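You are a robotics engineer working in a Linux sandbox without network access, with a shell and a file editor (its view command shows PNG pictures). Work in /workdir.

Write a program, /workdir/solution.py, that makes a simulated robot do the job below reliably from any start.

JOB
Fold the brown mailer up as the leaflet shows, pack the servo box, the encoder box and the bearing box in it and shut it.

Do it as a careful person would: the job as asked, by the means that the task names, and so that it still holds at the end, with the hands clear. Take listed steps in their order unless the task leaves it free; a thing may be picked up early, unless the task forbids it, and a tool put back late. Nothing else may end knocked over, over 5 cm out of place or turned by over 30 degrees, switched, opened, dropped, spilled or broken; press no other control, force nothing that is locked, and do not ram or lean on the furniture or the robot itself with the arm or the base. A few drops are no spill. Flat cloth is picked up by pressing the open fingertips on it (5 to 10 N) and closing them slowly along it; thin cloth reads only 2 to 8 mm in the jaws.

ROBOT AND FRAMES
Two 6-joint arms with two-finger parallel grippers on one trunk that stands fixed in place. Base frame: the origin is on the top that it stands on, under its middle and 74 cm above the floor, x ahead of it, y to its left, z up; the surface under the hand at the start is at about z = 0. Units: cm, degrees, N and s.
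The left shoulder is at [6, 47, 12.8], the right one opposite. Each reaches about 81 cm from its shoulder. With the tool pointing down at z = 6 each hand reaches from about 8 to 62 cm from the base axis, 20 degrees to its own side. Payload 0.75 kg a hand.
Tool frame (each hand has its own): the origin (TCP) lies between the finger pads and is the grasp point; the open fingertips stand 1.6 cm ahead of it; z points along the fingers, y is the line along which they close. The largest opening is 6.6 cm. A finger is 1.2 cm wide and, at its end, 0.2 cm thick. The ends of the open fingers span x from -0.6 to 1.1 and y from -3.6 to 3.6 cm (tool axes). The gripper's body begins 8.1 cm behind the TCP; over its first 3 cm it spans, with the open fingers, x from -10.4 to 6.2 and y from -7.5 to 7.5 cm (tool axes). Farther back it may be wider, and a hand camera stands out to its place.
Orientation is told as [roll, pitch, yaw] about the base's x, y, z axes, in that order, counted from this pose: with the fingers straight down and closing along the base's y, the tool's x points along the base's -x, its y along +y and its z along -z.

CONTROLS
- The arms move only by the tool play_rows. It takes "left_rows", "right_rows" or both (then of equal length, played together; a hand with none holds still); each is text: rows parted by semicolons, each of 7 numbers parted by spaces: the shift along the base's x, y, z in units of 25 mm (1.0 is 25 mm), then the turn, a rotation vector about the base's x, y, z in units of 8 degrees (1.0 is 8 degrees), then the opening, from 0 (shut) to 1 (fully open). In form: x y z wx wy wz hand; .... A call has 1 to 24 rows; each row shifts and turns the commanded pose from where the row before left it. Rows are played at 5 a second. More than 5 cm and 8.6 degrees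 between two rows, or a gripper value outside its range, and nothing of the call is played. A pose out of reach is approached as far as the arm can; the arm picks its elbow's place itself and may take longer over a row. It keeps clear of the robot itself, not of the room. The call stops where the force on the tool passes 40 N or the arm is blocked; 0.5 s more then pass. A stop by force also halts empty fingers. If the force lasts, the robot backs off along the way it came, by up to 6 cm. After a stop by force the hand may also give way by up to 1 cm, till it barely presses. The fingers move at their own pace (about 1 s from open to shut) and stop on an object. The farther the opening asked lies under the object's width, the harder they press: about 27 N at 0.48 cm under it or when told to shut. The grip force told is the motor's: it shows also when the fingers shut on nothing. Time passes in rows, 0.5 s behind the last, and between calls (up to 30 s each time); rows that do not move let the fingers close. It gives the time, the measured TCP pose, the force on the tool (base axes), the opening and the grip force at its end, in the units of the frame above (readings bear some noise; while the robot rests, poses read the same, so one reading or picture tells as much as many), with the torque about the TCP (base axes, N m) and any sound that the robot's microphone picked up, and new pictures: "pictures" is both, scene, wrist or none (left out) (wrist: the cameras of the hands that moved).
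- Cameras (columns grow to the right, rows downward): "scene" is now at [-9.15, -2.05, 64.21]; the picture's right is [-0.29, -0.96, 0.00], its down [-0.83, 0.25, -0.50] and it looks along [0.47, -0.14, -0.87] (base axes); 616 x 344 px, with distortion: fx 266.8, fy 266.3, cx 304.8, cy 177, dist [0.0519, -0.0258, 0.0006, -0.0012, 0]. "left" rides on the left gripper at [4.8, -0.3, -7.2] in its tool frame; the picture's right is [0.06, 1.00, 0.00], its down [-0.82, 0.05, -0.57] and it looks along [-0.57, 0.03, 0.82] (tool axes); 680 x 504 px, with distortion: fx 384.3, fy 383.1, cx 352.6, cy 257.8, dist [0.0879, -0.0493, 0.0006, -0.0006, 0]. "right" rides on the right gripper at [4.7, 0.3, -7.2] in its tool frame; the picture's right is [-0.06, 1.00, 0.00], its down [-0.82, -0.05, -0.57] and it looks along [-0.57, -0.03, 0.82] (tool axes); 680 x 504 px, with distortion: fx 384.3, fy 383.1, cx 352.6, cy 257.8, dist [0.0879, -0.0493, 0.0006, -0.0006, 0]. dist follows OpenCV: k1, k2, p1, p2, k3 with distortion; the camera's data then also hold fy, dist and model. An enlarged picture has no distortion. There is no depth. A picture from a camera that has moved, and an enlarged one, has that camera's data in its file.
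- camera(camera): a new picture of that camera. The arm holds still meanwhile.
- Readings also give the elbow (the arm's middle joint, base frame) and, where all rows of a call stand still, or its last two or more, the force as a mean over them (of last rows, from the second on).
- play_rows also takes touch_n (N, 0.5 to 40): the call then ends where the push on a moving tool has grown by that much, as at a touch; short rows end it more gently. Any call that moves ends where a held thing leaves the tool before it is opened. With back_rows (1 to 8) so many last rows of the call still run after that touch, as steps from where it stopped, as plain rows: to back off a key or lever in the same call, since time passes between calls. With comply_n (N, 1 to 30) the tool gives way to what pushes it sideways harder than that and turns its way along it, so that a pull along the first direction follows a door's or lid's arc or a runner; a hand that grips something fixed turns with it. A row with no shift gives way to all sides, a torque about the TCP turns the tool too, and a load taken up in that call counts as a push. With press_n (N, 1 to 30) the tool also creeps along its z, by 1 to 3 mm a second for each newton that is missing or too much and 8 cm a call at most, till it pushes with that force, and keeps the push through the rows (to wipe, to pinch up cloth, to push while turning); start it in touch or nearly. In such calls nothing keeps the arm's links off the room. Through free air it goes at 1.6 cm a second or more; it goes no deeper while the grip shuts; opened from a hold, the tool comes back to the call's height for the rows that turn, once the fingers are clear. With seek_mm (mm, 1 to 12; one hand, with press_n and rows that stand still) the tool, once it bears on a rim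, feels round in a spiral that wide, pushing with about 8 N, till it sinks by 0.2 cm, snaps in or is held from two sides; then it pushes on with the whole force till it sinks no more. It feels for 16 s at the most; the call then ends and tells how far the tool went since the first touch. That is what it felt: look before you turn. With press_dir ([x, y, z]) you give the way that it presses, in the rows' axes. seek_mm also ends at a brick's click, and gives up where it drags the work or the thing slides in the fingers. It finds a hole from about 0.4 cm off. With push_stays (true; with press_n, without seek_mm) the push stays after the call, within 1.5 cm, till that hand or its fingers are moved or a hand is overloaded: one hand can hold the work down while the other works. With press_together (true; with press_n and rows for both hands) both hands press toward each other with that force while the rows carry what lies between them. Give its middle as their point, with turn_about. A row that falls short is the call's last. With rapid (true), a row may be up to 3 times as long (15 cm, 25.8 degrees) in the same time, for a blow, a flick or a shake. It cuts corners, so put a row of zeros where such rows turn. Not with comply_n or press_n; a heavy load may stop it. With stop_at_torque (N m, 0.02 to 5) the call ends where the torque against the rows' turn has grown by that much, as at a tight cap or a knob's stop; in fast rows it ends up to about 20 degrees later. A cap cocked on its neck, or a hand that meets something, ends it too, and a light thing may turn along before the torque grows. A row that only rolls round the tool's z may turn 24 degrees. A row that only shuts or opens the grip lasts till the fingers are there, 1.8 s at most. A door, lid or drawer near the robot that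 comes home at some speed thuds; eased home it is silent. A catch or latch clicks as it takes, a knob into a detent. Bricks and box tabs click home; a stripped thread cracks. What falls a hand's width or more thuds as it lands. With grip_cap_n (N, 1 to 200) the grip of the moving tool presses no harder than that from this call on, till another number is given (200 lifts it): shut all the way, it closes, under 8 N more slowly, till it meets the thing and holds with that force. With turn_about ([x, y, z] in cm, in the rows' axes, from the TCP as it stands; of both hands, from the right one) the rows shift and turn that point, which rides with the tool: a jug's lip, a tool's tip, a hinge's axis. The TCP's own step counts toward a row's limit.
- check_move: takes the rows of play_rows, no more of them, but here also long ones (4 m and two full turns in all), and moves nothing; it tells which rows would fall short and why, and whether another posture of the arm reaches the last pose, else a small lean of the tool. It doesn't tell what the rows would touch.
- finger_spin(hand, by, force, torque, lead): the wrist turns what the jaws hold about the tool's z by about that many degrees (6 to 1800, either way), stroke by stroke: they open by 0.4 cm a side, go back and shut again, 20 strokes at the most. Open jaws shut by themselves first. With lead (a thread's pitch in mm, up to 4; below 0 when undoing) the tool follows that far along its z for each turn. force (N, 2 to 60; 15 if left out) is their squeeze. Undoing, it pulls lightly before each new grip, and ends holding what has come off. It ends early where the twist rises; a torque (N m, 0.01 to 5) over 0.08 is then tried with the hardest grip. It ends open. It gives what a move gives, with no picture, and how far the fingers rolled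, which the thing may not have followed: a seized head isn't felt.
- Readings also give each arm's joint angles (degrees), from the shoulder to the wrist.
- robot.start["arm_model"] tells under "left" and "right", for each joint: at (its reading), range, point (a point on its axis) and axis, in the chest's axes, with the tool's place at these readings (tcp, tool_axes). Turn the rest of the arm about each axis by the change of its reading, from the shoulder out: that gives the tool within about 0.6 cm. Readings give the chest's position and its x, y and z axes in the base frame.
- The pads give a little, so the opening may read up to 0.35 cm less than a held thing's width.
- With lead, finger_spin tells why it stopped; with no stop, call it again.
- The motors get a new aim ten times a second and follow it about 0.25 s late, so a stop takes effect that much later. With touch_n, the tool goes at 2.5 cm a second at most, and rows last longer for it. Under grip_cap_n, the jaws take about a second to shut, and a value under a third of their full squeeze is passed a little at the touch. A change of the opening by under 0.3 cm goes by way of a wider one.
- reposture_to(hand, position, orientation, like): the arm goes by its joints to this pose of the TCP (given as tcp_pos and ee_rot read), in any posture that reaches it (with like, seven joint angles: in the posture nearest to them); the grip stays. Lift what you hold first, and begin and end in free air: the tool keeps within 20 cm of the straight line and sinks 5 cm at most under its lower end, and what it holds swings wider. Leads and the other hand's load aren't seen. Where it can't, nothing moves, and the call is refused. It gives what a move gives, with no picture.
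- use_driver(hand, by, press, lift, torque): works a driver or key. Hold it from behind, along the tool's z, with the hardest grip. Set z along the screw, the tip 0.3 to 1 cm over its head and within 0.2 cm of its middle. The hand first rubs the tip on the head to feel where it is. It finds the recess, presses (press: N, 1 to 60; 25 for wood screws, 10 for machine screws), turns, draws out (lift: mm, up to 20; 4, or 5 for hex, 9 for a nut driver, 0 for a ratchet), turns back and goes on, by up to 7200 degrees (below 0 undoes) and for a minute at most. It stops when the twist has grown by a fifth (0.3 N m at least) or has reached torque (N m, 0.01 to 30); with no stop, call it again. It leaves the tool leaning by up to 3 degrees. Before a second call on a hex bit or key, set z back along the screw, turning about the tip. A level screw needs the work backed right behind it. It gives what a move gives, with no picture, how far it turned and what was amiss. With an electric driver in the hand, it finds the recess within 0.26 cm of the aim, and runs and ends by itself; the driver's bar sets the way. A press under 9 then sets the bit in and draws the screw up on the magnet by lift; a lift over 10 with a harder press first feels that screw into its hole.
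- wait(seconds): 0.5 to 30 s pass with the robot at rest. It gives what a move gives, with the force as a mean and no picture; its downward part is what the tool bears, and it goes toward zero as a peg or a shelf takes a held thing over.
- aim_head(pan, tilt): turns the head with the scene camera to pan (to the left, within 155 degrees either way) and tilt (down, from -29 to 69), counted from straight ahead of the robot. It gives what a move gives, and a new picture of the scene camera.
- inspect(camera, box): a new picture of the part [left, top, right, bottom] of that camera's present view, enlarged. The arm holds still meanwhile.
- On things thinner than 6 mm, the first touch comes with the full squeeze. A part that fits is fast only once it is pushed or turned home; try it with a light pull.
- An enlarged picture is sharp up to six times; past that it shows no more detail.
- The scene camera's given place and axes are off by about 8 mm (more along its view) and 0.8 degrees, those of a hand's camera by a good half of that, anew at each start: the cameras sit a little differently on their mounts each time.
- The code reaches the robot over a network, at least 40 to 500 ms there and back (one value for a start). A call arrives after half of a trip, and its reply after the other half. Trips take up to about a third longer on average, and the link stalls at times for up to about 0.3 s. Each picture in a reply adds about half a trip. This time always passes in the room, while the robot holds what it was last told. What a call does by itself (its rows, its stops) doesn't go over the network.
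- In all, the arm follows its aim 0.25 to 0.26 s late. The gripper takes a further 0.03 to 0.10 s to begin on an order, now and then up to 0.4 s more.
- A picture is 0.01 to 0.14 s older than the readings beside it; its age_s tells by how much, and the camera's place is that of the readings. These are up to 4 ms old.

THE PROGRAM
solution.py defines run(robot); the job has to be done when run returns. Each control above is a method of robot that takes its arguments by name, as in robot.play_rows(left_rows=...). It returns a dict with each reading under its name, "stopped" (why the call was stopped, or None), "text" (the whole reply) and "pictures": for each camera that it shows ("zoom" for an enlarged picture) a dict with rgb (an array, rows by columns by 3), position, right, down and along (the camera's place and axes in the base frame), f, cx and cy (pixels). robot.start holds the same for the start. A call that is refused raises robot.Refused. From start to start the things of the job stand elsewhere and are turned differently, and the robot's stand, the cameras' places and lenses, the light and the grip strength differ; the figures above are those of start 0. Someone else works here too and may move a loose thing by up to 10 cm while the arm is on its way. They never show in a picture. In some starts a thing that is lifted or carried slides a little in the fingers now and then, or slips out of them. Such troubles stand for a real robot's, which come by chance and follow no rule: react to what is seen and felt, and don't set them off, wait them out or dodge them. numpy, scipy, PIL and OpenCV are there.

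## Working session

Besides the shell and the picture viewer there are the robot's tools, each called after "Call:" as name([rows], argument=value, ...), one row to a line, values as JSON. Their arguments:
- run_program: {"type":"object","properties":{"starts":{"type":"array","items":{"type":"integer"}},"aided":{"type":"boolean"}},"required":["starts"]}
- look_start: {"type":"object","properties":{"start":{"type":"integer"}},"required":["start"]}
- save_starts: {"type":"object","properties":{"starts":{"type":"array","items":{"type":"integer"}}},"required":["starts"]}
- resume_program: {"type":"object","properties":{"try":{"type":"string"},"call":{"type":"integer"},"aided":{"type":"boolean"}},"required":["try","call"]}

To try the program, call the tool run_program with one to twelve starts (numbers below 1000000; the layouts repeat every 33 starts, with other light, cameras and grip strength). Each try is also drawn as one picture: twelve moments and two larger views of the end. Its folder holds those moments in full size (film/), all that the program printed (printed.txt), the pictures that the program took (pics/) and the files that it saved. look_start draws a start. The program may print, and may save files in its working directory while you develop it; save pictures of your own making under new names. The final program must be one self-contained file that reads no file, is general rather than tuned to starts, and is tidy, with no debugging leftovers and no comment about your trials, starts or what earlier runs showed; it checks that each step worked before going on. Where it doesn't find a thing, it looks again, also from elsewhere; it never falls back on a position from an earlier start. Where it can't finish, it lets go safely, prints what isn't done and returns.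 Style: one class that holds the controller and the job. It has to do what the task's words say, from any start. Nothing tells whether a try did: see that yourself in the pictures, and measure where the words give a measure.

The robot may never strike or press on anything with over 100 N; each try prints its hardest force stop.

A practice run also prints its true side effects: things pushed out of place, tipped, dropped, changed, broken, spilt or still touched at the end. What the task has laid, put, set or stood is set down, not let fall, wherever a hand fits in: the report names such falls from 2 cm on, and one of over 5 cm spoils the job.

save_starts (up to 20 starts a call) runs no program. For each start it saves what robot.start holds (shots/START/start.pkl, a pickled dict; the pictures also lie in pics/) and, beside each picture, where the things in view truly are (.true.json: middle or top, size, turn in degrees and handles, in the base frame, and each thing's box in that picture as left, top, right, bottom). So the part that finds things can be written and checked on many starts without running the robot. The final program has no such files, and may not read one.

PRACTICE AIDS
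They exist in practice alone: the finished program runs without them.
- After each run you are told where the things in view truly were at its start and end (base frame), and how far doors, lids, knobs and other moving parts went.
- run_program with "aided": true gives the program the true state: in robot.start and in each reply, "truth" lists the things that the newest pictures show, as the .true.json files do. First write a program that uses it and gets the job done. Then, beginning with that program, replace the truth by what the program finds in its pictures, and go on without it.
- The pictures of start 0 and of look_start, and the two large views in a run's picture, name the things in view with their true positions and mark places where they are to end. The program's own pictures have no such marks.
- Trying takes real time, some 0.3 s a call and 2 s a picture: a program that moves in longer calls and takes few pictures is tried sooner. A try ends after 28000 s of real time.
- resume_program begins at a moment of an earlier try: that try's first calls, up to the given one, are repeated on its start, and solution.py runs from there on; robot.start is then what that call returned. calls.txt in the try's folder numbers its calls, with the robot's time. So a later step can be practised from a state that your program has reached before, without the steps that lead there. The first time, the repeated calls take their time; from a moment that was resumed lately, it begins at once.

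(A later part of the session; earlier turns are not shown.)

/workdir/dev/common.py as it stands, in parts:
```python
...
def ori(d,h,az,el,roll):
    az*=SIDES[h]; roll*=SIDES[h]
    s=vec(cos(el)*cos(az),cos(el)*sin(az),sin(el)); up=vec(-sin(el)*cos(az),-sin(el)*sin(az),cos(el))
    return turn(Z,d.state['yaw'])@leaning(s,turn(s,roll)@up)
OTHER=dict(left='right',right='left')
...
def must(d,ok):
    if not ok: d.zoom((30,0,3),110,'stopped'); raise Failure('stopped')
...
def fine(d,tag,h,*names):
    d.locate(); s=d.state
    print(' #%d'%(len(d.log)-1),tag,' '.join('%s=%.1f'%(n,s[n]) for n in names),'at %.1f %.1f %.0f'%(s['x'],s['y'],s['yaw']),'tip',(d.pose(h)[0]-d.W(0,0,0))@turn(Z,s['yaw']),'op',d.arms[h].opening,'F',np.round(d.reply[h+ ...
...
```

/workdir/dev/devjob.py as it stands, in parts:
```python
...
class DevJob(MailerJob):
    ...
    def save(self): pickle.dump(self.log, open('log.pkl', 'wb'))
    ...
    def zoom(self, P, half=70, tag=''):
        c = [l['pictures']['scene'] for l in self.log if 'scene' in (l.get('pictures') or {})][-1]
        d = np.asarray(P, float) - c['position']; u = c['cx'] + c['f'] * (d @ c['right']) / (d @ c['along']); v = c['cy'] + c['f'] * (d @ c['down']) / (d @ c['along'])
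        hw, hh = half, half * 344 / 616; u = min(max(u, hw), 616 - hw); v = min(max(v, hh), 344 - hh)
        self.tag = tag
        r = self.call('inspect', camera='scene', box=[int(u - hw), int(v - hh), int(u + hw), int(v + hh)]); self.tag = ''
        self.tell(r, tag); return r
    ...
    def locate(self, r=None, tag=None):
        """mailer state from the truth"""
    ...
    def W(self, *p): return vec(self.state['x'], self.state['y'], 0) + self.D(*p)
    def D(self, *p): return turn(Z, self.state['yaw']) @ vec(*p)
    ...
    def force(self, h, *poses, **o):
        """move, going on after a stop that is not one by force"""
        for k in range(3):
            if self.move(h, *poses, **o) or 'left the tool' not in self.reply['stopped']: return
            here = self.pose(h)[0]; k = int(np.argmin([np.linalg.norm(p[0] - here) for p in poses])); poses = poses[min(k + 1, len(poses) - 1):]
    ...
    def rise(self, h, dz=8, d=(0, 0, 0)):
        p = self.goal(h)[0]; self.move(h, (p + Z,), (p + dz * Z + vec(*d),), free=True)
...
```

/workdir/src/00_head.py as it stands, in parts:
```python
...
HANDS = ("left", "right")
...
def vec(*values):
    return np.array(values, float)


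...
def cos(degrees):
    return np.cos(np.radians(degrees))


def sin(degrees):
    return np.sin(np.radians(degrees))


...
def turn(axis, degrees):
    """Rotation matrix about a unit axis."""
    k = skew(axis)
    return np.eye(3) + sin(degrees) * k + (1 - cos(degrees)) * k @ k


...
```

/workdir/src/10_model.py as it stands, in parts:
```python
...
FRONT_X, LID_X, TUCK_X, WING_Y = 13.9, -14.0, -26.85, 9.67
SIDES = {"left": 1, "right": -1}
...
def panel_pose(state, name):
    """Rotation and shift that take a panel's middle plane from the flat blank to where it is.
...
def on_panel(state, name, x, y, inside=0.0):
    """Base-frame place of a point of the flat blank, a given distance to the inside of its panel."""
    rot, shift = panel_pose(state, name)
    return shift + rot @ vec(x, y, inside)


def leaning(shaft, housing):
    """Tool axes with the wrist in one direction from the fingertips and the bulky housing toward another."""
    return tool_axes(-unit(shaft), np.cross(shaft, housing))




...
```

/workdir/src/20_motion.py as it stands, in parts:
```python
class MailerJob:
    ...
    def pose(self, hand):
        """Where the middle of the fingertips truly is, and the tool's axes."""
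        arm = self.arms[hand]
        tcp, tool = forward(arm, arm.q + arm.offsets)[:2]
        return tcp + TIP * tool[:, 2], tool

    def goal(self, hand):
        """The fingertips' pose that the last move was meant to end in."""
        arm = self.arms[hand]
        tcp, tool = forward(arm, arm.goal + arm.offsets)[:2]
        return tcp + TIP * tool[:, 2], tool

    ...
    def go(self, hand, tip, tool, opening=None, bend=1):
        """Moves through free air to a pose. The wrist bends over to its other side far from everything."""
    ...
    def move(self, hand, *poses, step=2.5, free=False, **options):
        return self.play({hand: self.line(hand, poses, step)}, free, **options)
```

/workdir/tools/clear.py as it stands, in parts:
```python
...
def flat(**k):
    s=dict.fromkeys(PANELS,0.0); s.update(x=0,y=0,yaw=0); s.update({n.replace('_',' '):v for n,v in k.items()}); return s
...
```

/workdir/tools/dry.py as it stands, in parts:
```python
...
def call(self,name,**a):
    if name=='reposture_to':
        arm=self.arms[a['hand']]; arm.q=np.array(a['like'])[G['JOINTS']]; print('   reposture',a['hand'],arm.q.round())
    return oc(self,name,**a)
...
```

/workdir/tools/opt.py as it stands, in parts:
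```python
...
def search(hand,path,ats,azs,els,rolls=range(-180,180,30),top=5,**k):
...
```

```bash
cd /workdir; for f in dry clear opt calls where pics vis build camfit calfit; do echo "## $f"; cat tools/$f.py; done
```

```text
## dry
"""dry run of solution.py against a perfect kinematic robot (checks reach only)"""
import sys,pickle,glob,os,numpy as np
src=open('/workdir/solution.py').read(); G={}; exec(src,G)
L=pickle.load(open(glob.glob('/workdir/runs/'+(sys.argv[1] if len(sys.argv)>1 else '019')+'*')[0]+'/log.pkl','rb'))
k=int(sys.argv[2]) if len(sys.argv)>2 else 1
class R:
    start=L[0]
    class Refused(Exception): pass
    def __getattr__(s,n):
        return lambda **a:dict(stopped=None,text='',truth=L[k]['truth'],pictures={'scene':L[1]['pictures']['scene']})
J=G['MailerJob']; old=J.play; W={}
def play(self,paths,free=False,**o):
    for h,p in paths.items():
        a=self.arms[h]; qs=np.array([q for q,_ in p]); reach=max(np.linalg.norm(G['forward'](a,q)[2][4]-a.points[1]) for q in qs)
        jump=np.abs(np.diff(np.vstack([a.q,qs]),axis=0)).max()
        if reach>55 or np.abs(qs[:,4]).min()<15 or jump>15: print('  WARN',h,'reach %.0f q5min %.0f jump %.0f'%(reach,np.abs(qs[:,4]).min(),jump),qs[-1].round(),G['forward'](a,qs[-1])[0].round())
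        if os.environ.get('V'): print('   ',h,qs[-1].round(),G['forward'](a,qs[-1])[0].round(),'minz %.1f'%min(G['forward'](a,q)[0][2] for q in qs),'reach %.0f'%reach)
        a.q=a.goal=p[-1][0]; a.asked=a.opening=p[-1][1]
    return True
oc=J.call
def call(self,name,**a):
    if name=='reposture_to':
        arm=self.arms[a['hand']]; arm.q=np.array(a['like'])[G['JOINTS']]; print('   reposture',a['hand'],arm.q.round())
    return oc(self,name,**a)
J.call=call
J.play=play; G['DevJob'].show=lambda *a,**k:None; G['DevJob'].snap=lambda s:None; G['DevJob'].tell=lambda *a,**k:None; G['DevJob'].save=lambda s:None
od=G['DevJob'].drag
def drag(self,h,x,y,yaw=0,**a):
    od(self,h,x,y,yaw,**a)
    for t in L[k]['truth']:
        if t['name']=='brown mailer': t['centre']=[x,y,.2]; t['yaw']=yaw+90
    self.locate()
G['DevJob'].drag=drag
if 'carry' in G:
    oc2=G['carry']
    def carry(d,h,x,y,yaw=0,**a):
        oc2(d,h,x,y,yaw,**a)
        for t in L[k]['truth']:
            if t['name']=='brown mailer': t['centre']=[x,y,.2]; t['yaw']=yaw+90
        d.locate()
    G['carry']=carry
G['run'](R())
## clear
"""hand vs panels clearance, in the mailer frame"""
import sys,glob,pickle,numpy as np,cv2
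from scipy.spatial import ConvexHull
exec(''.join(open(f).read() for f in sorted(glob.glob('/workdir/src/*.py'))))
np.set_printoptions(precision=2,suppress=True,linewidth=200)
def hullpts(V,step=0.45):
    V=np.array(V,float); out=[]
    for a,b,c in V[ConvexHull(V).simplices]:
        n=int(max(np.linalg.norm(a-b),np.linalg.norm(a-c),np.linalg.norm(b-c))/step)+1
        i,j=np.mgrid[:n+1,:n+1]; m=i+j<=n; out.append(a+np.outer(i[m]/n,b-a)+np.outer(j[m]/n,c-a))
    P=np.vstack(out); return P[np.unique(np.round(P/0.25),axis=0,return_index=True)[1]]
def prism(xu,hy): return hullpts([(x,y,-u) for x,u in xu for y in (-hy,hy)])
FING=hullpts([(x,y,0) for x in(-.6,.6) for y in(0,.2)]+[(x,y,-8) for x in(-2.5,2.5) for y in(.7,2.75)]+[(x,y,-9.6) for x in(-2,2) for y in(.7,2.75)],0.3)
FIX={'rail':prism([(-2.7,9.6),(2.7,9.6),(2.7,12.5),(-2.7,12.5)],7.8),'house':prism([(-9.6,10.5),(-12.2,14.7),(-8,17),(-6,12.7),(-4,13),(-4,15)],2.1),
 'cube':prism([(3,10),(5,8.8),(6.2,10.5),(4.5,11.7)],1.2),'body':prism([(-4,10),(3,10),(3,23),(-4,23)],2.7)}
def handpts(opening):
    d=dict(FIX)
    for s,n in((1,'+'),(-1,'-')):
        F=(FING+vec(0,opening/2,0))*vec(1,s,1); d['tip'+n]=F[F[:,2]>-1.2]; d['fin'+n]=F[F[:,2]<=-1.2]
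    return d
def polydist(P,poly):
    a=poly; b=np.roll(poly,-1,0); e=b-a; w=P[:,None]-a
    t=np.clip((w*e).sum(-1)/np.maximum((e*e).sum(-1),1e-9),0,1); d=np.linalg.norm(w-t[...,None]*e,axis=-1).min(1)
    c=((a[:,1]>P[:,None,1])!=(b[:,1]>P[:,None,1]))&(w[...,0]<e[:,0]*w[...,1]/np.where(e[:,1]==0,1e-9,e[:,1]))
    return np.where(c.sum(1)%2==1,-d,d)
def flat(**k):
    s=dict.fromkeys(PANELS,0.0); s.update(x=0,y=0,yaw=0); s.update({n.replace('_',' '):v for n,v in k.items()}); return s
def short(n): return n.replace('left ','L').replace('right ','R').replace(' ear','E')
def clear(state,tip,R,opening=0,edge=99,lim=1.0,skip=()):
    """{part:panel: clearance}; negative = roughly how deep"""
    H={n:tip+P@R.T for n,P in handpts(opening).items()}; out={}
    for n,P in H.items():
        d=np.where(P[:,2]>0,np.hypot(np.maximum(P[:,0]-edge,0),P[:,2]),np.maximum(P[:,0]-edge,P[:,2])).min()
        if d<lim and n[:3]!='tip': out[n+':table']=d
    for pn,pan in PANELS.items():
        if pn in skip: continue
        rot,sh=panel_pose(state,pn); lo,hi=pan.outline.min(0)-lim,pan.outline.max(0)+lim
        for n,P in H.items():
            Q=(P-sh)@rot; m=(Q[:,:2]>lo).all(1)&(Q[:,:2]<hi).all(1)
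            if not m.any() or np.abs(Q[m,2]).min()>lim+.15: continue
            Q=Q[m]; pd=polydist(Q[:,:2],pan.outline); dz=np.abs(Q[:,2])-.15
            d=np.hypot(np.maximum(pd,0),np.maximum(dz,0)).min()
            if d<.1:
                i=pd<0; j=dz<.15
                d=-min(max(0,Q[i,2].max()+.15),max(0,.15-Q[i,2].min()),max(0,-pd[j].min())) if i.any() else 0
            if d<lim: out[n+':'+short(pn)]=d
    return out
def fmt(c): return ' '.join(f'{k}={v:.1f}' for k,v in sorted(c.items(),key=lambda kv:kv[1]))
def handgap(a,b):
    from scipy.spatial import cKDTree
    A,B=[np.vstack([t+P@R.T for P in handpts(o).values()]) for t,R,o in (a,b)]
    return cKDTree(A[::2]).query(B[::2])[0].min()
JOB=MailerJob(SimpleNamespace(start=pickle.load(open('/workdir/shots/1/start.pkl','rb'))))
def reach(hand,tip,R,at=(0,0),bend=1):
    try: q=JOB.posture(hand,tip+vec(*at,0),R,bend)
    except Failure: return 'UNREACHABLE'
    a=JOB.arms[hand]; return 'reach %.0f q=%s'%(np.linalg.norm(forward(a,q)[2][4]-a.points[1]),q.round().astype(int))
def armclear(state,hand,tip,R,at,bend=1,lim=2.5):
    try: q=JOB.posture(hand,tip+vec(*at,0),R,bend)
    except Failure: return {}
    P=forward(JOB.arms[hand],q)[2]-vec(*at,0); pts=P[2]+np.outer(np.linspace(0,1,40),P[4]-P[2]); out={}
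    for pn,pan in PANELS.items():
        rot,sh=panel_pose(state,pn); Q=(pts-sh)@rot
        d=np.hypot(np.maximum(polydist(Q[:,:2],pan.outline),0),Q[:,2]).min()-3.5
        if d<lim: out['arm:'+short(pn)]=d
    return out
## opt
"""search for one hand orientation that suits a whole path (mailer frame)"""
exec(open('/workdir/tools/clear.py').read())
import functools
def thin(P,s): return P[np.unique(np.round(P/s),axis=0,return_index=True)[1]]
@functools.lru_cache(None)
def coarse(opening,bare):
    H=handpts(opening); F=np.vstack([H['fin+'],H['fin-']]); F=F[F[:,2]<-bare]
    return thin(F,.6),thin(np.vstack(list(FIX.values())),1.0)
def sdf_setup():
    for p in PANELS.values():
        p.lo=p.outline.min(0)-4; n=((p.outline.max(0)+4-p.lo)/.1).astype(int)+1
        g=np.stack(np.mgrid[:n[0],:n[1]],-1).reshape(-1,2)*.1+p.lo; p.sdf=polydist(g,p.outline).reshape(n)
sdf_setup()
def poses_of(st): return [(n,p)+panel_pose(st,n) for n,p in PANELS.items()]
def gap(PP,P,skip=(),cap=3.0):
    best,who=cap,''
    for n,p,rot,sh in PP:
        if n in skip: continue
        Q=(P-sh)@rot; I=np.round((Q[:,:2]-p.lo)/.1).astype(int); m=(I>=0).all(1)&(I<p.sdf.shape).all(1)
        if not m.any(): continue
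        pd=p.sdf[I[m,0],I[m,1]]; z=Q[m,2]; dz=np.abs(z)-.15
        d=np.hypot(np.maximum(pd,0),np.maximum(dz,0)).min()
        if d<.35:
            i=pd<0; j=dz<.35
            if i.any() and j.any() and z[i].max()>0>z[i].min(): d=min(d,-min(z[i].max(),-z[i].min(),max(0,-pd[j].min())))
        if d<best: best,who=d,short(n)
    return best,who
def ori(az,el,roll):
    s=vec(cos(el)*cos(az),cos(el)*sin(az),sin(el)); up=vec(-sin(el)*cos(az),-sin(el)*sin(az),cos(el))
    return leaning(s,turn(s,roll)@up)
def judge(hand,path,R,ats,opening=0,edge=99,bare=2.5,others=(),bend=1,floor=-9,skip=()):
    """path: [(panel poses, tip[, R, opening])] -> worst margin, what"""
    worst=(9,'')
    for it in path:
        PP,tip=it[:2]; Rr=it[2] if len(it)>2 else R; op=round(it[3] if len(it)>3 else opening,1)
        F,B=coarse(op,bare); F=tip+F@Rr.T; B=tip+B@Rr.T
        g,w=gap(PP,F,skip); worst=min(worst,(g*2.5,'fin:'+w)); g,w=gap(PP,B); worst=min(worst,(g,'body:'+w))
        for P,k in((F,2.5),(B,1)): worst=min(worst,(k*np.where(P[:,2]>0,np.hypot(np.maximum(P[:,0]-edge,0),P[:,2]),np.maximum(P[:,0]-edge,P[:,2])).min(),'table'))
        for T in others: worst=min(worst,(T.query(np.vstack([F,B]))[0].min()*.7,'other'))
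        if worst[0]<floor: return worst
    a=JOB.arms[hand]
    for at in ats:
        q=None
        for it in path:
            PP,tip=it[:2]; Rr=it[2] if len(it)>2 else R
            try: q=JOB.posture(hand,tip+vec(*at,0),Rr,bend) if q is None else inverse(a,tip+vec(*at,0)-TIP*Rr[:,2],Rr,q)[0]
            except Failure: return (-9,'unreach')
            P=forward(a,q)[2]; worst=min(worst,((58-np.linalg.norm(P[4]-a.points[1]))/2,'reach'),((q[4]*bend-10)/6,'singular'),((164-q[2])/4,'folded'),(min((q-a.limits[:,0]).min(),(a.limits[:,1]-q).min())/6,'limit'))
            g,w=gap(PP,P[2]-vec(*at,0)+np.outer(np.linspace(0,1,20),P[4]-P[2]),cap=8); worst=min(worst,(g-3.5 if w else 9,'arm:'+w))
            if worst[0]<floor: return worst
    return worst
def tree(tip,R,op=0):
    from scipy.spatial import cKDTree
    return cKDTree(tip+np.vstack(coarse(op,0))@R.T)
def search(hand,path,ats,azs,els,rolls=range(-180,180,30),top=5,**k):
    path=[(poses_of(s),t) for s,t in path]; out=[]; floor=-1
    for az in azs:
        for el in els:
            for roll in rolls:
                m,w=judge(hand,path,ori(az,el,roll),ats,floor=floor,**k)
                if m>floor: out.append((m,az,el,roll,w)); out.sort(reverse=True); out=out[:top]; floor=out[-1][0] if len(out)==top else floor
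    for m,az,el,roll,w in out: print('   %.2f az %d el %d roll %d  %s'%(m,az,el,roll,w))
## calls
"""calls.py run first last : short listing of a run's calls"""
import sys,glob,pickle,numpy as np
np.set_printoptions(precision=1,suppress=True,linewidth=200)
L=pickle.load(open(glob.glob('/workdir/runs/'+sys.argv[1]+'*')[0]+'/log.pkl','rb'))
for k in range(int(sys.argv[2]),int(sys.argv[3])+1):
    l=L[k]; a=l.get('args',{}); hs=[h for h in('left','right') if h+'_rows' in a or a.get('hand')==h]
    if not hs: print(k,l['call'],l.get('tag','')); continue
    for h in hs: print(k,l['call'][:6],h[0],a.get(h+'_rows','').count(';')+1,'t %.1f'%l['time_s'],np.array(l[h+'_tcp_pos']),'q',np.round(l['q'][h]).astype(int),'F',np.round(l[h+'_force']).astype(int),(l['stopped'] or '')[:40],[(k,v) for k,v in l.items() if 'reach' in k or 'short' in k] or '')
## where
"""where.py run hand calls... : true tip in the mailer frame, goal, and clearances"""
exec(open('/workdir/tools/clear.py').read())
L=pickle.load(open(glob.glob('/workdir/runs/'+sys.argv[1]+'*')[0]+'/log.pkl','rb')); h=sys.argv[2]
for k in map(int,sys.argv[3:]):
    l=L[k]; st=dict(l['state']['state']); a=l['state']['arms'][h]; T=turn(Z,-st['yaw']); c=vec(st['x'],st['y'],0); st.update(x=0,y=0,yaw=0); out=[]
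    for q in (l['q'][h],l['goal'][h]):
        p,R=forward(a,q)[:2]; out.append((T@(p+TIP*R[:,2]-c),T@R))
    print(k,'tip',out[0][0],'goal',out[1][0],'op',a.opening,fmt(clear(st,*out[0],max(0,a.opening),lim=1.5)))
## pics
"""pics.py run [first last] : grid of the tagged pictures of a run"""
import sys; sys.path.insert(0,'/workdir/tools')
from vis import *
L=load(sys.argv[1]); ks=[int(k) for k in sys.argv[2].split(',')] if len(sys.argv)>2 and sys.argv[2]!='-' else [k for k,l in enumerate(L) if l['tag'] and k and l.get('pictures')]
sc=float(sys.argv[3]) if len(sys.argv)>3 else 0.7; cols=int(sys.argv[4]) if len(sys.argv)>4 else 3
ims=[];lab=[]
for k in ks:
    for n,p in (L[k].get('pictures') or {}).items(): ims.append(p['rgb']); lab.append(f"{k} {L[k]['tag']}")
grid(ims,cols,'p',sc,lab,0.8); print(lab)
## vis
import pickle, numpy as np, cv2, glob, sys, json
sys.path.insert(0,'/workdir/dev')
from base import *
def last(k=-1): return sorted(glob.glob('/workdir/runs/*'))[k]
def load(run=None):
    if run is None: run=last()
    elif not run.startswith('/'): run=glob.glob(f'/workdir/runs/{run}*')[0]
    return pickle.load(open(run+'/log.pkl','rb'))
def project(c,P):
    P=np.asarray(P,float); d=P-np.array(c['position']); z=d@np.array(c['along']); x=d@np.array(c['right'])/z; y=d@np.array(c['down'])/z
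    if c.get('dist') is not None:
        k1,k2,p1,p2,k3=c['dist']; r2=x*x+y*y; s=1+k1*r2+k2*r2*r2+k3*r2**3
        x,y=x*s+2*p1*x*y+p2*(r2+2*x*x), y*s+p1*(r2+2*y*y)+2*p2*x*y
    return np.stack([c['cx']+c['f']*x,c['cy']+c.get('fy',c['f'])*y],-1)
def grid(ims,cols,name,scale=1.0,labels=None,gamma=1.0):
    h=max(i.shape[0] for i in ims);w=max(i.shape[1] for i in ims)
    rows=(len(ims)+cols-1)//cols
    G=np.zeros((rows*h,cols*w,3),np.uint8)
    for k,i in enumerate(ims):
        i=np.ascontiguousarray((255*(i/255.)**gamma).astype(np.uint8))
        if labels: cv2.putText(i,str(labels[k]),(4,int(14/scale)),0,0.5/scale,(255,255,0),max(1,int(round(1/scale))))
        G[k//cols*h:k//cols*h+i.shape[0],k%cols*w:k%cols*w+i.shape[1]]=i
    if scale!=1: G=cv2.resize(G,None,fx=scale,fy=scale,interpolation=cv2.INTER_AREA)
    cv2.imwrite('/workdir/view/'+name+'.png',G[:,:,::-1])
## build
import sys,glob
s=''.join(open(f).read() for f in sorted(glob.glob('/workdir/src/*.py')))
if len(sys.argv)>1: s+=open('/workdir/dev/devjob.py').read()+open('/workdir/dev/common.py').read()+'\n\n'+open('/workdir/dev/'+sys.argv[1]+'.py').read()
compile(s,'solution.py','exec')
open('/workdir/solution.py','w').write(s)
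## camfit
import sys; sys.path.insert(0,'/workdir/tools')
from vis import *
from kin import *
from model import *
from scipy.optimize import least_squares
def pose_truth(L):
    T={t['name'][13:]:t for l in L for t in l.get('truth',[]) if t['name'].startswith('brown')}
    M={'':(0,0),'back wall':(-10.32,0),'front wall':(10.27,0)}
    for s,g in(('right',1),('left',-1)): M.update({s+' back ear':(-10.17,13.5*g),s+' front ear':(10.17,13.5*g),s+' inner wall':(0,22.43*g),s+' outer wall':(0,14.5*g),s+' wall top':(0,18.48*g)})
    A=np.array([M[k] for k in M if k in T]);B=np.array([T[k]['centre'][:2] for k in M if k in T])
    a,b=A-A.mean(0),B-B.mean(0); th=np.arctan2((a[:,0]*b[:,1]-a[:,1]*b[:,0]).sum(),(a*b).sum())
    R=np.array([[np.cos(th),-np.sin(th)],[np.sin(th),np.cos(th)]]); return R,B.mean(0)-R@A.mean(0)
def moved(c,x):
    R=Rot.from_rotvec(x[3:],degrees=True).as_matrix()
    return dict(c,position=np.array(c['position'])+x[:3],**{k:R@np.array(c[k]) for k in('right','down','along')})
def fitcam(c,P,N):
    B=brown(c['rgb']); H,W=B.shape; x=np.zeros(6); G=cv2.GaussianBlur(c['rgb'].astype(np.float32).mean(2),(0,0),0.8)
    hi=np.percentile(B,97)
    for rng in (45,30,15,8,4,4):
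        cc=moved(c,x); z=(P-cc['position'])@cc['along']; uv=project(cc,P)
        ok=(z>3)&(z/np.linalg.norm(P-cc['position'],axis=1)>0.62)&(uv[:,0]>5)&(uv[:,0]<W-5)&(uv[:,1]>5)&(uv[:,1]<H-5)
        if ok.sum()<15: return None
        p=P[ok];uv=uv[ok]; t=project(cc,p+0.01*np.cross([0,0,1],N[ok]))-uv; n=np.c_[t[:,1],-t[:,0]]; n/=np.linalg.norm(n,axis=1)[:,None]
        n*=np.sign(((project(cc,p+0.01*N[ok])-uv)*n).sum(1))[:,None]
        s=np.arange(-rng,rng+.1,0.5); S=(uv[:,None]+s[None,:,None]*n[:,None]).astype(np.float32)
        v=cv2.remap(B,S[...,0],S[...,1],cv2.INTER_LINEAR,borderMode=cv2.BORDER_REPLICATE); g=v[:,:-4]-v[:,4:]
        k=(g*(1-0.3*np.abs(s[2:-2])/rng)).argmax(1); good=g[np.arange(len(k)),k]>0.2*hi
        e=uv+s[k+2][:,None]*n
        o=(e+7*n).astype(np.float32); good&=cv2.remap(G,o[None,:,0],o[None,:,1],cv2.INTER_LINEAR)[0]>0.28*np.percentile(G[B>0.7*hi],50)
        if good.sum()<12: return None
        f=least_squares(lambda x:np.r_[((project(moved(c,x),p[good])-e[good])*n[good]).sum(1),x*np.r_[[1]*3,[.3]*3]*(rng/30)],x,loss='cauchy',f_scale=rng/6);x=f.x
    r=f.fun[:-6]; inl=np.abs(r)<1.2; J=f.jac; sd=np.sqrt(np.diag(np.linalg.inv(J.T@J)))*0.7
    return x,inl.sum(),good.sum(),sd,e[good],inl,(p[good][inl],e[good][inl],n[good][inl])
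if __name__=='__main__':
  for run in ('010_start1','010_start17'):
    L=pickle.load(open(f'/workdir/runs/{run}/log.pkl','rb')); R,t=pose_truth(L)
    P,N=outline_pts(0.4); P=np.c_[P@R.T+t,np.full(len(P),0.3)]; N=np.c_[N@R.T,np.zeros(len(N))]
    ims=[];out=[]
    for l0,l in zip(L,L[1:]):
        l=dict(l0,**l)
        if l['tag'] not in('pic','scene'): continue
        h,c=list(l['pictures'].items())[0]; f=fitcam(c,P,N)
        if f is None: continue
        x,ni,ng,sd,e,inl,obs=f
        im=c['rgb'].copy()
        for u,k in zip(e,inl): cv2.circle(im,(int(u[0]),int(u[1])),3,(0,255,0) if k else (255,0,0),-1)
        ims.append(im)
        if h=='scene': print(run,h,x,ni,ng); continue
        if ni<0.6*ng or sd[3:].max()>0.5: continue
        p=np.array(l[h+'_tcp_pos']);Rt=rpy(*l[h+'_ee_rot']); dR=Rot.from_rotvec(x[3:],degrees=True).as_matrix()
        dp=np.array(c['position'])+x[:3]+dR@(p-c['position'])-p
        out.append((h,l,x,obs))
        if run=='010_start1': print(h[0],q6(l,h).round(0),'dp',dp.round(1),'rot',x[3:].round(1),'tool',(Rt.T@x[3:]).round(1),ni)
    pickle.dump(out,open(f'/workdir/view/cam_{run}.pkl','wb'))
  grid(ims[1:13],4,'a',0.45)
## calfit
import sys; sys.path.insert(0,'/workdir/tools')
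from camfit import *
from fitarm import grav
def cam_of(K,l,h,x):
    q=l['q']; p0,Ra=l['p0'],l['R0']; c=l['pictures'][h]
    p,R=K.fk(q+x[:6]+x[12:18]*l['T']); dR=Rot.from_rotvec(x[9:12],degrees=True).as_matrix()
    return dict(c,position=p+R@(Ra.T@(np.array(c['position'])-p0)+x[6:9]),**{k:R@dR@Ra.T@np.array(c[k]) for k in('right','down','along')})
for run in sys.argv[1:]:
    L=pickle.load(open(f'/workdir/runs/{run}/log.pkl','rb')); O=pickle.load(open(f'/workdir/view/cam_{run}.pkl','rb'))
    for h in('left','right'):
        K=Kin(L[0]['arm_model'][h],np.array([0,0,12.8])); D=[o for o in O if o[0]==h]
        for _,l,x,obs in D:
            l['p0'],l['R0']=np.array(l[h+'_tcp_pos']),rpy(*l[h+'_ee_rot']); l['q']=K.ik(l['p0'],l['R0'],q6(l,h))[0]; l['T']=grav(K,l['q'])
        for name,sd in(('joints',[2]*6+[.3]*3+[.4]*3+[1e-4]*6),('+flex',[2]*6+[.3]*3+[.4]*3+[1e-4,.2,.2,1,1,1])):
            def res(x): return np.concatenate([((project(cam_of(K,l,h,x),p)-e)*n).sum(1)*0.3 for _,l,_,(p,e,n) in D]+[x/sd])
            f=least_squares(res,np.zeros(18),loss='soft_l1')
            print(run,h,len(D),name,'rms px',(f.fun[:-18].std()/0.3).round(2),'dq',f.x[:6],'mount',f.x[6:12],'flex',f.x[13:])
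```

View /workdir/view/leaflet.png

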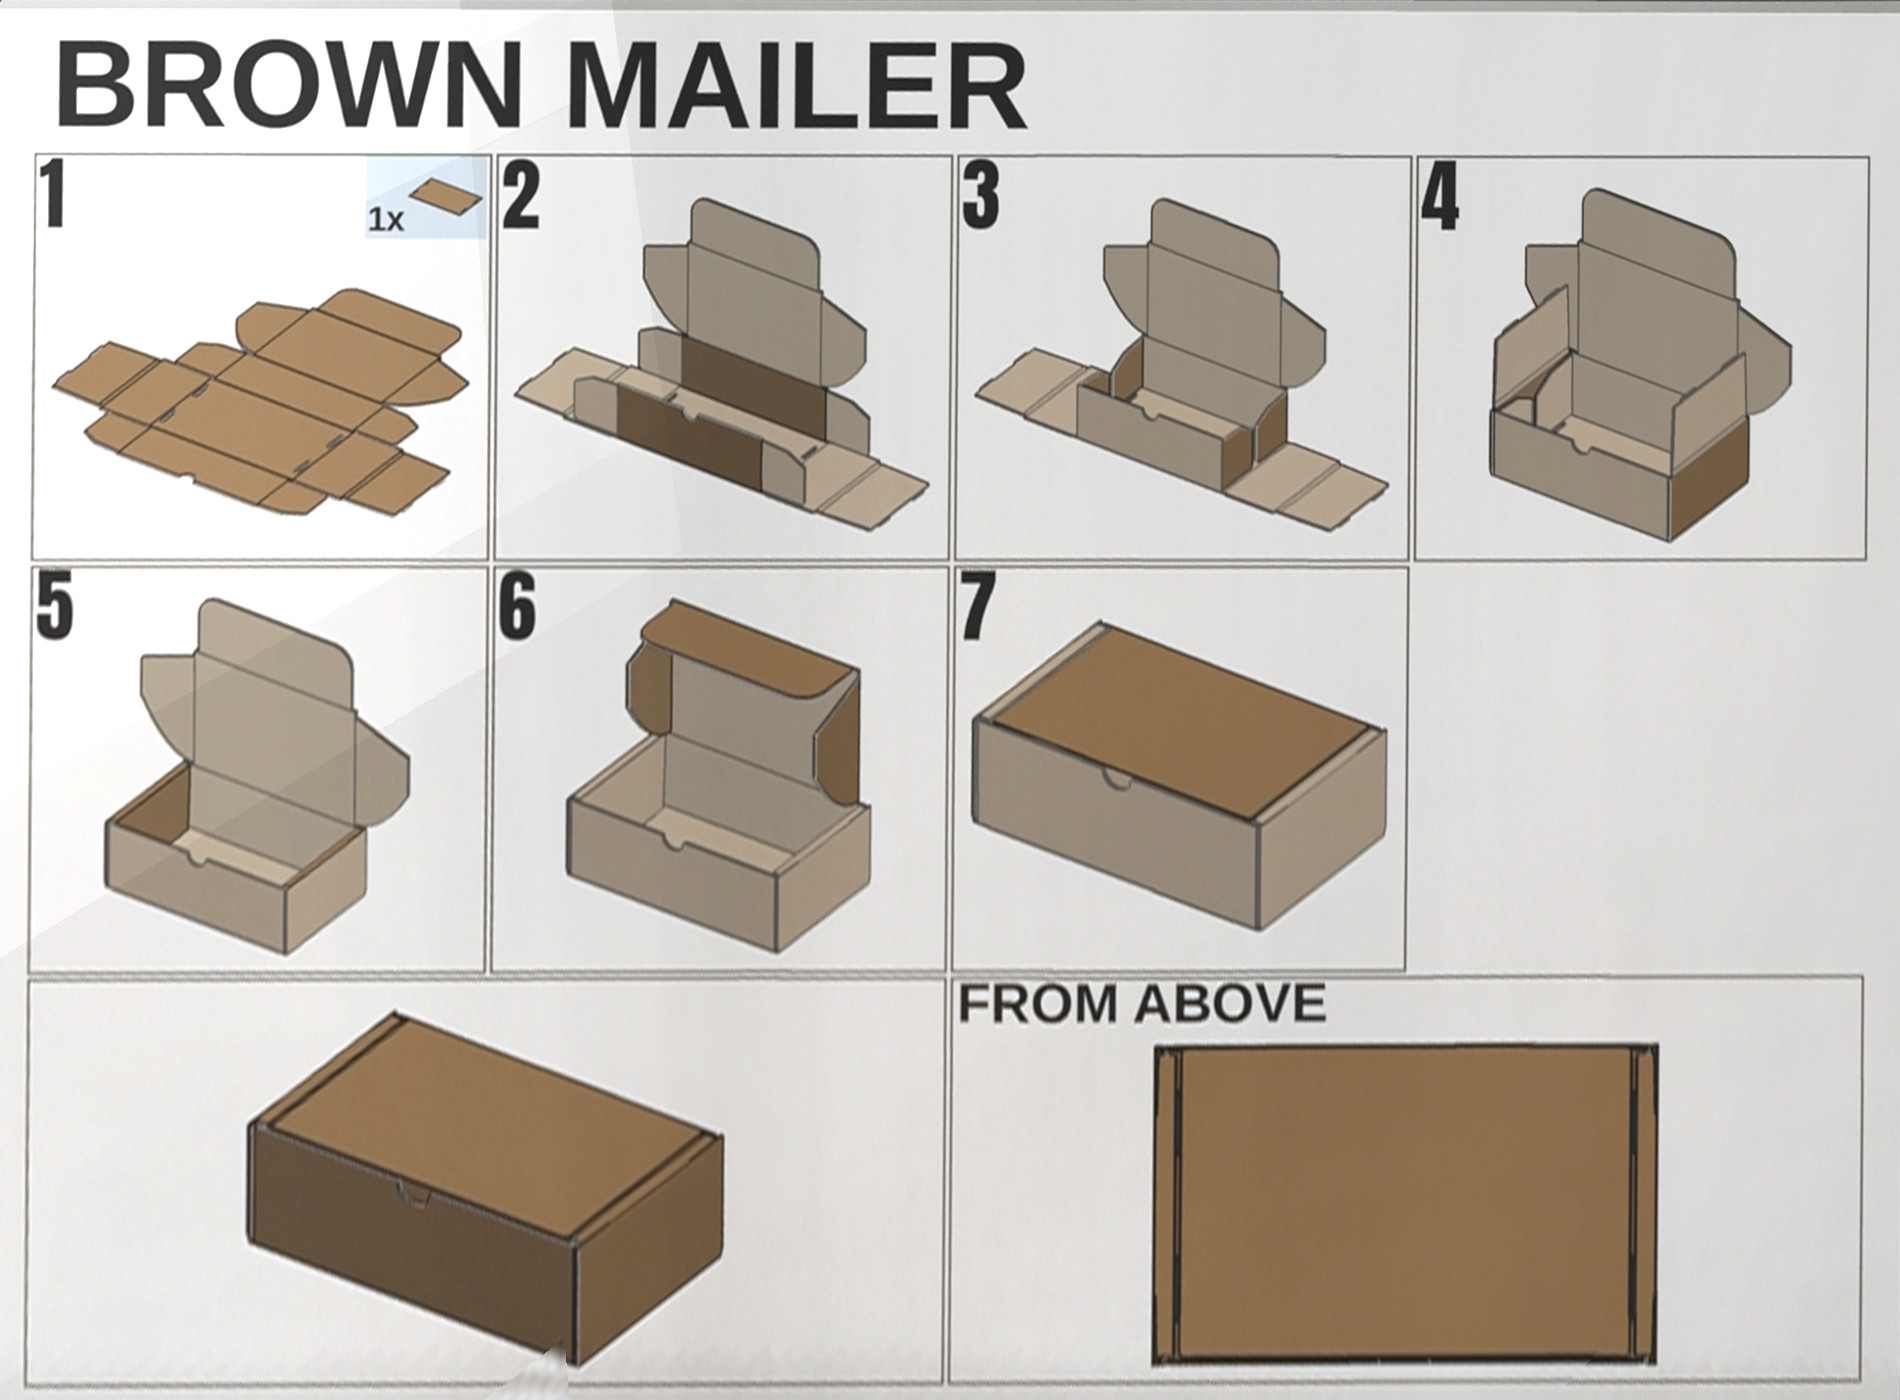

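```bash
cd /workdir; cat > /tmp/s1.py <<'E'
exec(open('/workdir/tools/opt.py').read())
from scipy.spatial import cKDTree
def box(lid,tuck):
    s=flat(front=90,back=90,lid=lid,tuck=tuck)
    for h in HANDS: s.update({h+' front ear':90,h+' back ear':90,h+' outer':90,h+' top':85,h+' inner':95,h+' wing':90})
    return s
for at in ((21,0),(25,0),(27,-4)):
    a=np.radians(np.arange(0,360,15)); mast=np.array([(5.5*np.cos(t)-at[0],5.5*np.sin(t)-at[1],z) for t in a for z in np.arange(0,40,1.)])
    for lids in ((0,46,66,90),(46,66,90)):
        print(at,lids)
        search('left',[(box(l,100),vec(-7.4,0,4.5)) for l in lids],[at],range(100,161,10),range(15,76,10),others=[cKDTree(mast)],top=4)
E
python3 /tmp/s1.py; grep -n "#5[2-5]" runs/051*/printed.txt | cut -c1-220
```

```text
(21, 0) (0, 46, 66, 90)
   0.67 az 120 el 25 roll 90  other
   0.38 az 130 el 25 roll 90  other
   0.23 az 120 el 15 roll 0  other
   0.23 az 130 el 35 roll -150  other
(21, 0) (46, 66, 90)
   1.00 az 120 el 25 roll 120  other
   0.81 az 120 el 35 roll 120  other
   0.69 az 120 el 35 roll 90  other
   0.67 az 120 el 25 roll 90  other
(25, 0) (0, 46, 66, 90)
   1.49 az 130 el 25 roll 90  table
   1.14 az 140 el 35 roll 90  other
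   1.05 az 120 el 25 roll 90  body:lid
   0.94 az 140 el 25 roll 60  other
(25, 0) (46, 66, 90)
   1.86 az 130 el 35 roll 90  fin:back
   1.81 az 130 el 45 roll 60  fin:back
   1.49 az 130 el 25 roll 90  table
   1.44 az 140 el 45 roll 60  other
(27, -4) (0, 46, 66, 90)
   1.49 az 130 el 25 roll 90  table
   1.05 az 120 el 25 roll 90  body:lid
   0.87 az 130 el 35 roll 90  body:lid
   0.75 az 140 el 25 roll 90  other
(27, -4) (46, 66, 90)
   1.86 az 130 el 35 roll 90  fin:back
   1.81 az 130 el 45 roll 60  fin:back
   1.49 az 130 el 25 roll 90  table
   1.46 az 150 el 65 roll -60  fin:back
15:  #523 packed Linner=98 Llidwing=88 Louter=90 Lwalltop=81 Rinner=92 Rlidwing=92 Router=90 Rwalltop=87 front=90 lid=-1 tuckflap=65 ([21.1, 0.1, 0.2], 90.0, 0)
16: #528 8 lid=7.5 tuck=80.6 back=90.9 left wing=88.2 right wing=91.8 at 21.1 0.1 0 tip [-3.66 -2.52 20.87] op 6.57 F [-1.  1.  7.]
17: #530 20 lid=19.0 tuck=91.6 back=91.1 left wing=88.2 right wing=91.8 at 21.1 0.1 0 tip [-1.34 -2.48 18.52] op 6.57 F [-1.  2.  8.]
18:  #531 20 Linner=98 Llidwing=88 Louter=90 Lwalltop=81 Rinner=92 Rlidwing=92 Router=90 Rwalltop=87 back=91 lid=19 tuckflap=92 ([21.1, 0.1, 0.2], 90.0, 0)
19: #533 35 lid=34.5 tuck=95.5 back=91.1 left wing=88.2 right wing=91.8 at 21.1 0.1 0 tip [ 1.04 -2.46 15.55] op 6.6 F [0. 3. 8.]
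20: #535 48 lid=46.4 tuck=99.9 back=91.1 left wing=88.4 right wing=91.8 at 21.0 0.1 0 tip [ 2.6  -2.55 13.22] op 6.03 F [ -8. -12.  -1.]
21: #537 55 lid=56.1 tuck=103.2 back=91.1 left wing=88.6 right wing=91.8 at 20.3 0.1 -1 tip [ 3.6  -2.54 11.82] op 5.24 F [-6. -8.  1.]
22:  #538 55 Linner=98 Llidwing=89 Louter=90 Lwalltop=81 Rinner=92 Rlidwing=92 Router=90 Rwalltop=87 front=90 lid=56 tuckflap=103 ([20.3, 0.1, 0.2], 89.0, 0)
23: #540 61 lid=59.8 tuck=100.9 back=91.1 left wing=88.7 right wing=91.8 at 20.0 0.2 -2 tip [ 4.06 -2.32 11.42] op 5.07 F [-3. -4.  4.]
24: #542 67 lid=68.3 tuck=90.7 back=91.1 left wing=88.8 right wing=91.8 at 19.6 0.3 -3 tip [ 5.07 -2.39  9.78] op 5.59 F [-12. -13.  -1.]
25:  #543 67 Linner=98 Llidwing=89 Louter=90 Lwalltop=81 Rinner=92 Rlidwing=92 Router=90 Rwalltop=87 front=91 lid=68 tuckflap=91 ([19.6, 0.3, 0.2], 87.0, 0)
26: #545 78 lid=77.1 tuck=64.5 back=91.1 left wing=89.0 right wing=91.8 at 19.6 0.3 -3 tip [ 6.49 -2.27  9.89] op 6.61 F [ 9. 16.  2.]
27: #547 93 lid=87.1 tuck=46.9 back=91.1 left wing=89.2 right wing=91.8 at 19.7 0.3 -3 tip [ 6.6  -2.23  8.6 ] op 6.61 F [ 2.  2. 20.]
28:  #548 93 Linner=98 Llidwing=89 Louter=90 Lwalltop=81 Rinner=92 Rlidwing=92 Router=90 Rwalltop=87 front=91 lid=87 tuckflap=47 ([19.7, 0.3, 0.2], 87.0, 0)
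29: #552 free lid=56.0 tuck=52.1 back=91.1 left wing=88.6 right wing=91.8 at 19.8 0.3 -3 tip [ 6.64 -2.43 18.85] op 6.61 F [ 2.  1. -8.]
30:  #554 end Linner=98 Llidwing=89 Louter=90 Lwalltop=81 Rinner=92 Rlidwing=92 Router=90 Rwalltop=87 front=91 lid=56 tuckflap=52 ([19.8, 0.3, 0.2], 87.0, 0)
```

```bash
cd /workdir; cat >> dev/common.py <<'E'
def straddle(st,h,th,tau,gap,w=4.5,y=0,lean=14):
    sg=SIDES[h]; s=dict(st,back=90,lid=th,tuck=tau); T=turn(Z,st['yaw']); B=on_panel(s,'tuck',TUCK_X-w,y,-.25)
    rot,sh=panel_pose(s,'lid')
    for sig in np.arange(90,30,-.5):
        c=T@vec(sin(sig),0,-cos(sig))
        if -((B-6.6*c-sh)@rot)[2]>=.25+gap: break
    up=np.cross(c,T[:,1])
    return B-3.3*c,leaning(cos(lean)*up+sin(lean)*sg*T[:,1],-sg*T[:,1]),6.6
def onlid(st,h,th,a,sig,y=0,lean=14):
    sg=SIDES[h]; s=dict(st,back=90,lid=th); T=turn(Z,st['yaw']); A=on_panel(s,'lid',TUCK_X+a,y,-.25); c=T@vec(sin(sig),0,-cos(sig)); up=np.cross(c,T[:,1])
    return A+3.3*c,leaning(cos(lean)*up+sin(lean)*sg*T[:,1],-sg*T[:,1]),6.6
def shut(d,h):
    o=OTHER[h]; sg=SIDES[o]; names=('lid','tuck','back','left wing','right wing')
    R=ori(d,o,122,26,95); p=d.W(-6.9,0,4.5)
    must(d,d.go(o,p+d.D(-3.5,sg*12,3),R,0)); must(d,d.move(o,(p+d.D(-2,sg*3,0),),(p+d.D(-1.2,0,0),),free=True)); must(d,d.move(o,(p,),step=.4)); fine(d,'backstop',o,*names)
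    st=dict(d.state); t0=st['tuck']; C=lambda *a,**k:straddle(st,h,*a,**k)
    p,R,op=C(st['lid'],t0,.8); must(d,d.go(h,p+4.5*Z,R,op)); must(d,d.move(h,(p+2*Z,),free=True)); bias=np.zeros(3)
    for tag,poses in (('20',[(0,t0,.8),(4,70,.8),(8,78,.8),(14,85,.8),(20,90,.8)]),('35',[(27,95,.8),(35,102,.8)]),('48',[(42,109,.8),(48,114,.8)]),
                      ('55',[(52,116,.8),(55,116,.7)]),('61',[(58,116,.6),(61,116,.4)]),('66',[(64,114,.2),(66,112,0)])):
        P=[C(*a) for a in poses]; d.force(h,*[(t+bias,R,op) for t,R,op in P],step=.6); err=P[-1][0]-d.pose(h)[0]; bias=bias+.7*err; fine(d,tag,h,*names); print('    err',err,'bias',bias)
        if tag in ('55','66'): d.zoom(d.W(0,0,9),90,tag)
    for tag,poses in (('72',[(68,6.2,72),(72,6.2,84)]),('82',[(77,6.2,92),(82,6.2,98)]),('93',[(88,6.2,102),(94,6.2,104)])):
        P=[onlid(st,h,*a) for a in poses]; d.force(h,*P,step=.6); fine(d,tag,h,*names)
    d.force(h,(d.goal(h)[0]-.6*Z,),step=.3); fine(d,'down',h,*names);  d.zoom(d.W(0,0,7),90,'down')
    d.call('wait',seconds=20); d.move(h,(d.goal(h)[0]+3*Z,),step=.3); d.rise(h,8); fine(d,'free',h,*names); d.call('wait',seconds=20); d.zoom(d.W(0,0,7),90,'end')
E
cat > dev/e34.py <<'E'
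def run(robot):
    d = DevJob(robot,('051',523))
    try:
        d.locate(); shut(d,'right')
    finally: d.save()
E
python3 tools/build.py e34; V=1 python3 tools/dry.py 051 523 | grep -v '#' | cut -c1-150 | head -40
```

```text
    left [ 107.   -3.  153. -113.   47. -116.] [10. 13.  8.] minz 8.1 reach 45
    left [  96.   18.  131. -123.   41. -115.] [12.  1.  5.] minz 5.1 reach 31
    left [  94.   18.  131. -126.   41. -114.] [13.  1.  5.] minz 5.2 reach 31
  WARN right reach 55 q5min 87 jump 4 [ 77.  15.  59.   6.  92. -12.] [15. -0. 29.]
    right [ 77.  15.  59.   6.  92. -12.] [15. -0. 29.] minz 14.3 reach 55
    right [ 77.  14.  66.   6.  87. -12.] [15. -0. 26.] minz 26.4 reach 54
    right [ 71.  16.  75.   8.  76. -20.] [20. -0. 20.] minz 20.2 reach 54
    err [0. 0. 0.] bias [0. 0. 0.]
    right [ 68.  18.  78.  10.  71. -23.] [22. -0. 17.] minz 16.9 reach 51
    err [0. 0. 0.] bias [0. 0. 0.]
    right [ 63.  22.  77.  20.  73. -29.] [23. -0. 15.] minz 14.6 reach 51
    err [-0.  0. -0.] bias [-0.  0. -0.]
    right [ 61.  25.  76.  25.  75. -32.] [23. -0. 14.] minz 13.5 reach 51
    err [ 0. -0.  0.] bias [-0.  0. -0.]
    right [ 60.  26.  76.  26.  75. -34.] [24. -0. 12.] minz 12.5 reach 51
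    err [ 0. -0.  0.] bias [-0.  0.  0.]
    right [ 59.  28.  76.  28.  75. -35.] [24. -0. 12.] minz 11.5 reach 51
    err [ 0. -0. -0.] bias [0. 0. 0.]
    right [ 63.  23.  81.  16.  66. -30.] [24. -0. 11.] minz 11.4 reach 51
    right [ 69.  20.  87.   0.  57. -21.] [24. -0. 11.] minz 10.9 reach 49
    right [ 71.  20.  91.  -8.  53. -15.] [24. -1. 10.] minz 9.7 reach 47
    right [ 71.  20.  91.  -8.  52. -14.] [24. -1.  9.] minz 9.1 reach 46
    right [ 71.  18.  88.  -7.  57. -15.] [24. -1. 12.] minz 9.4 reach 47
    right [ 71.  16.  77.  -6.  71. -18.] [24. -1. 20.] minz 13.1 reach 51
```

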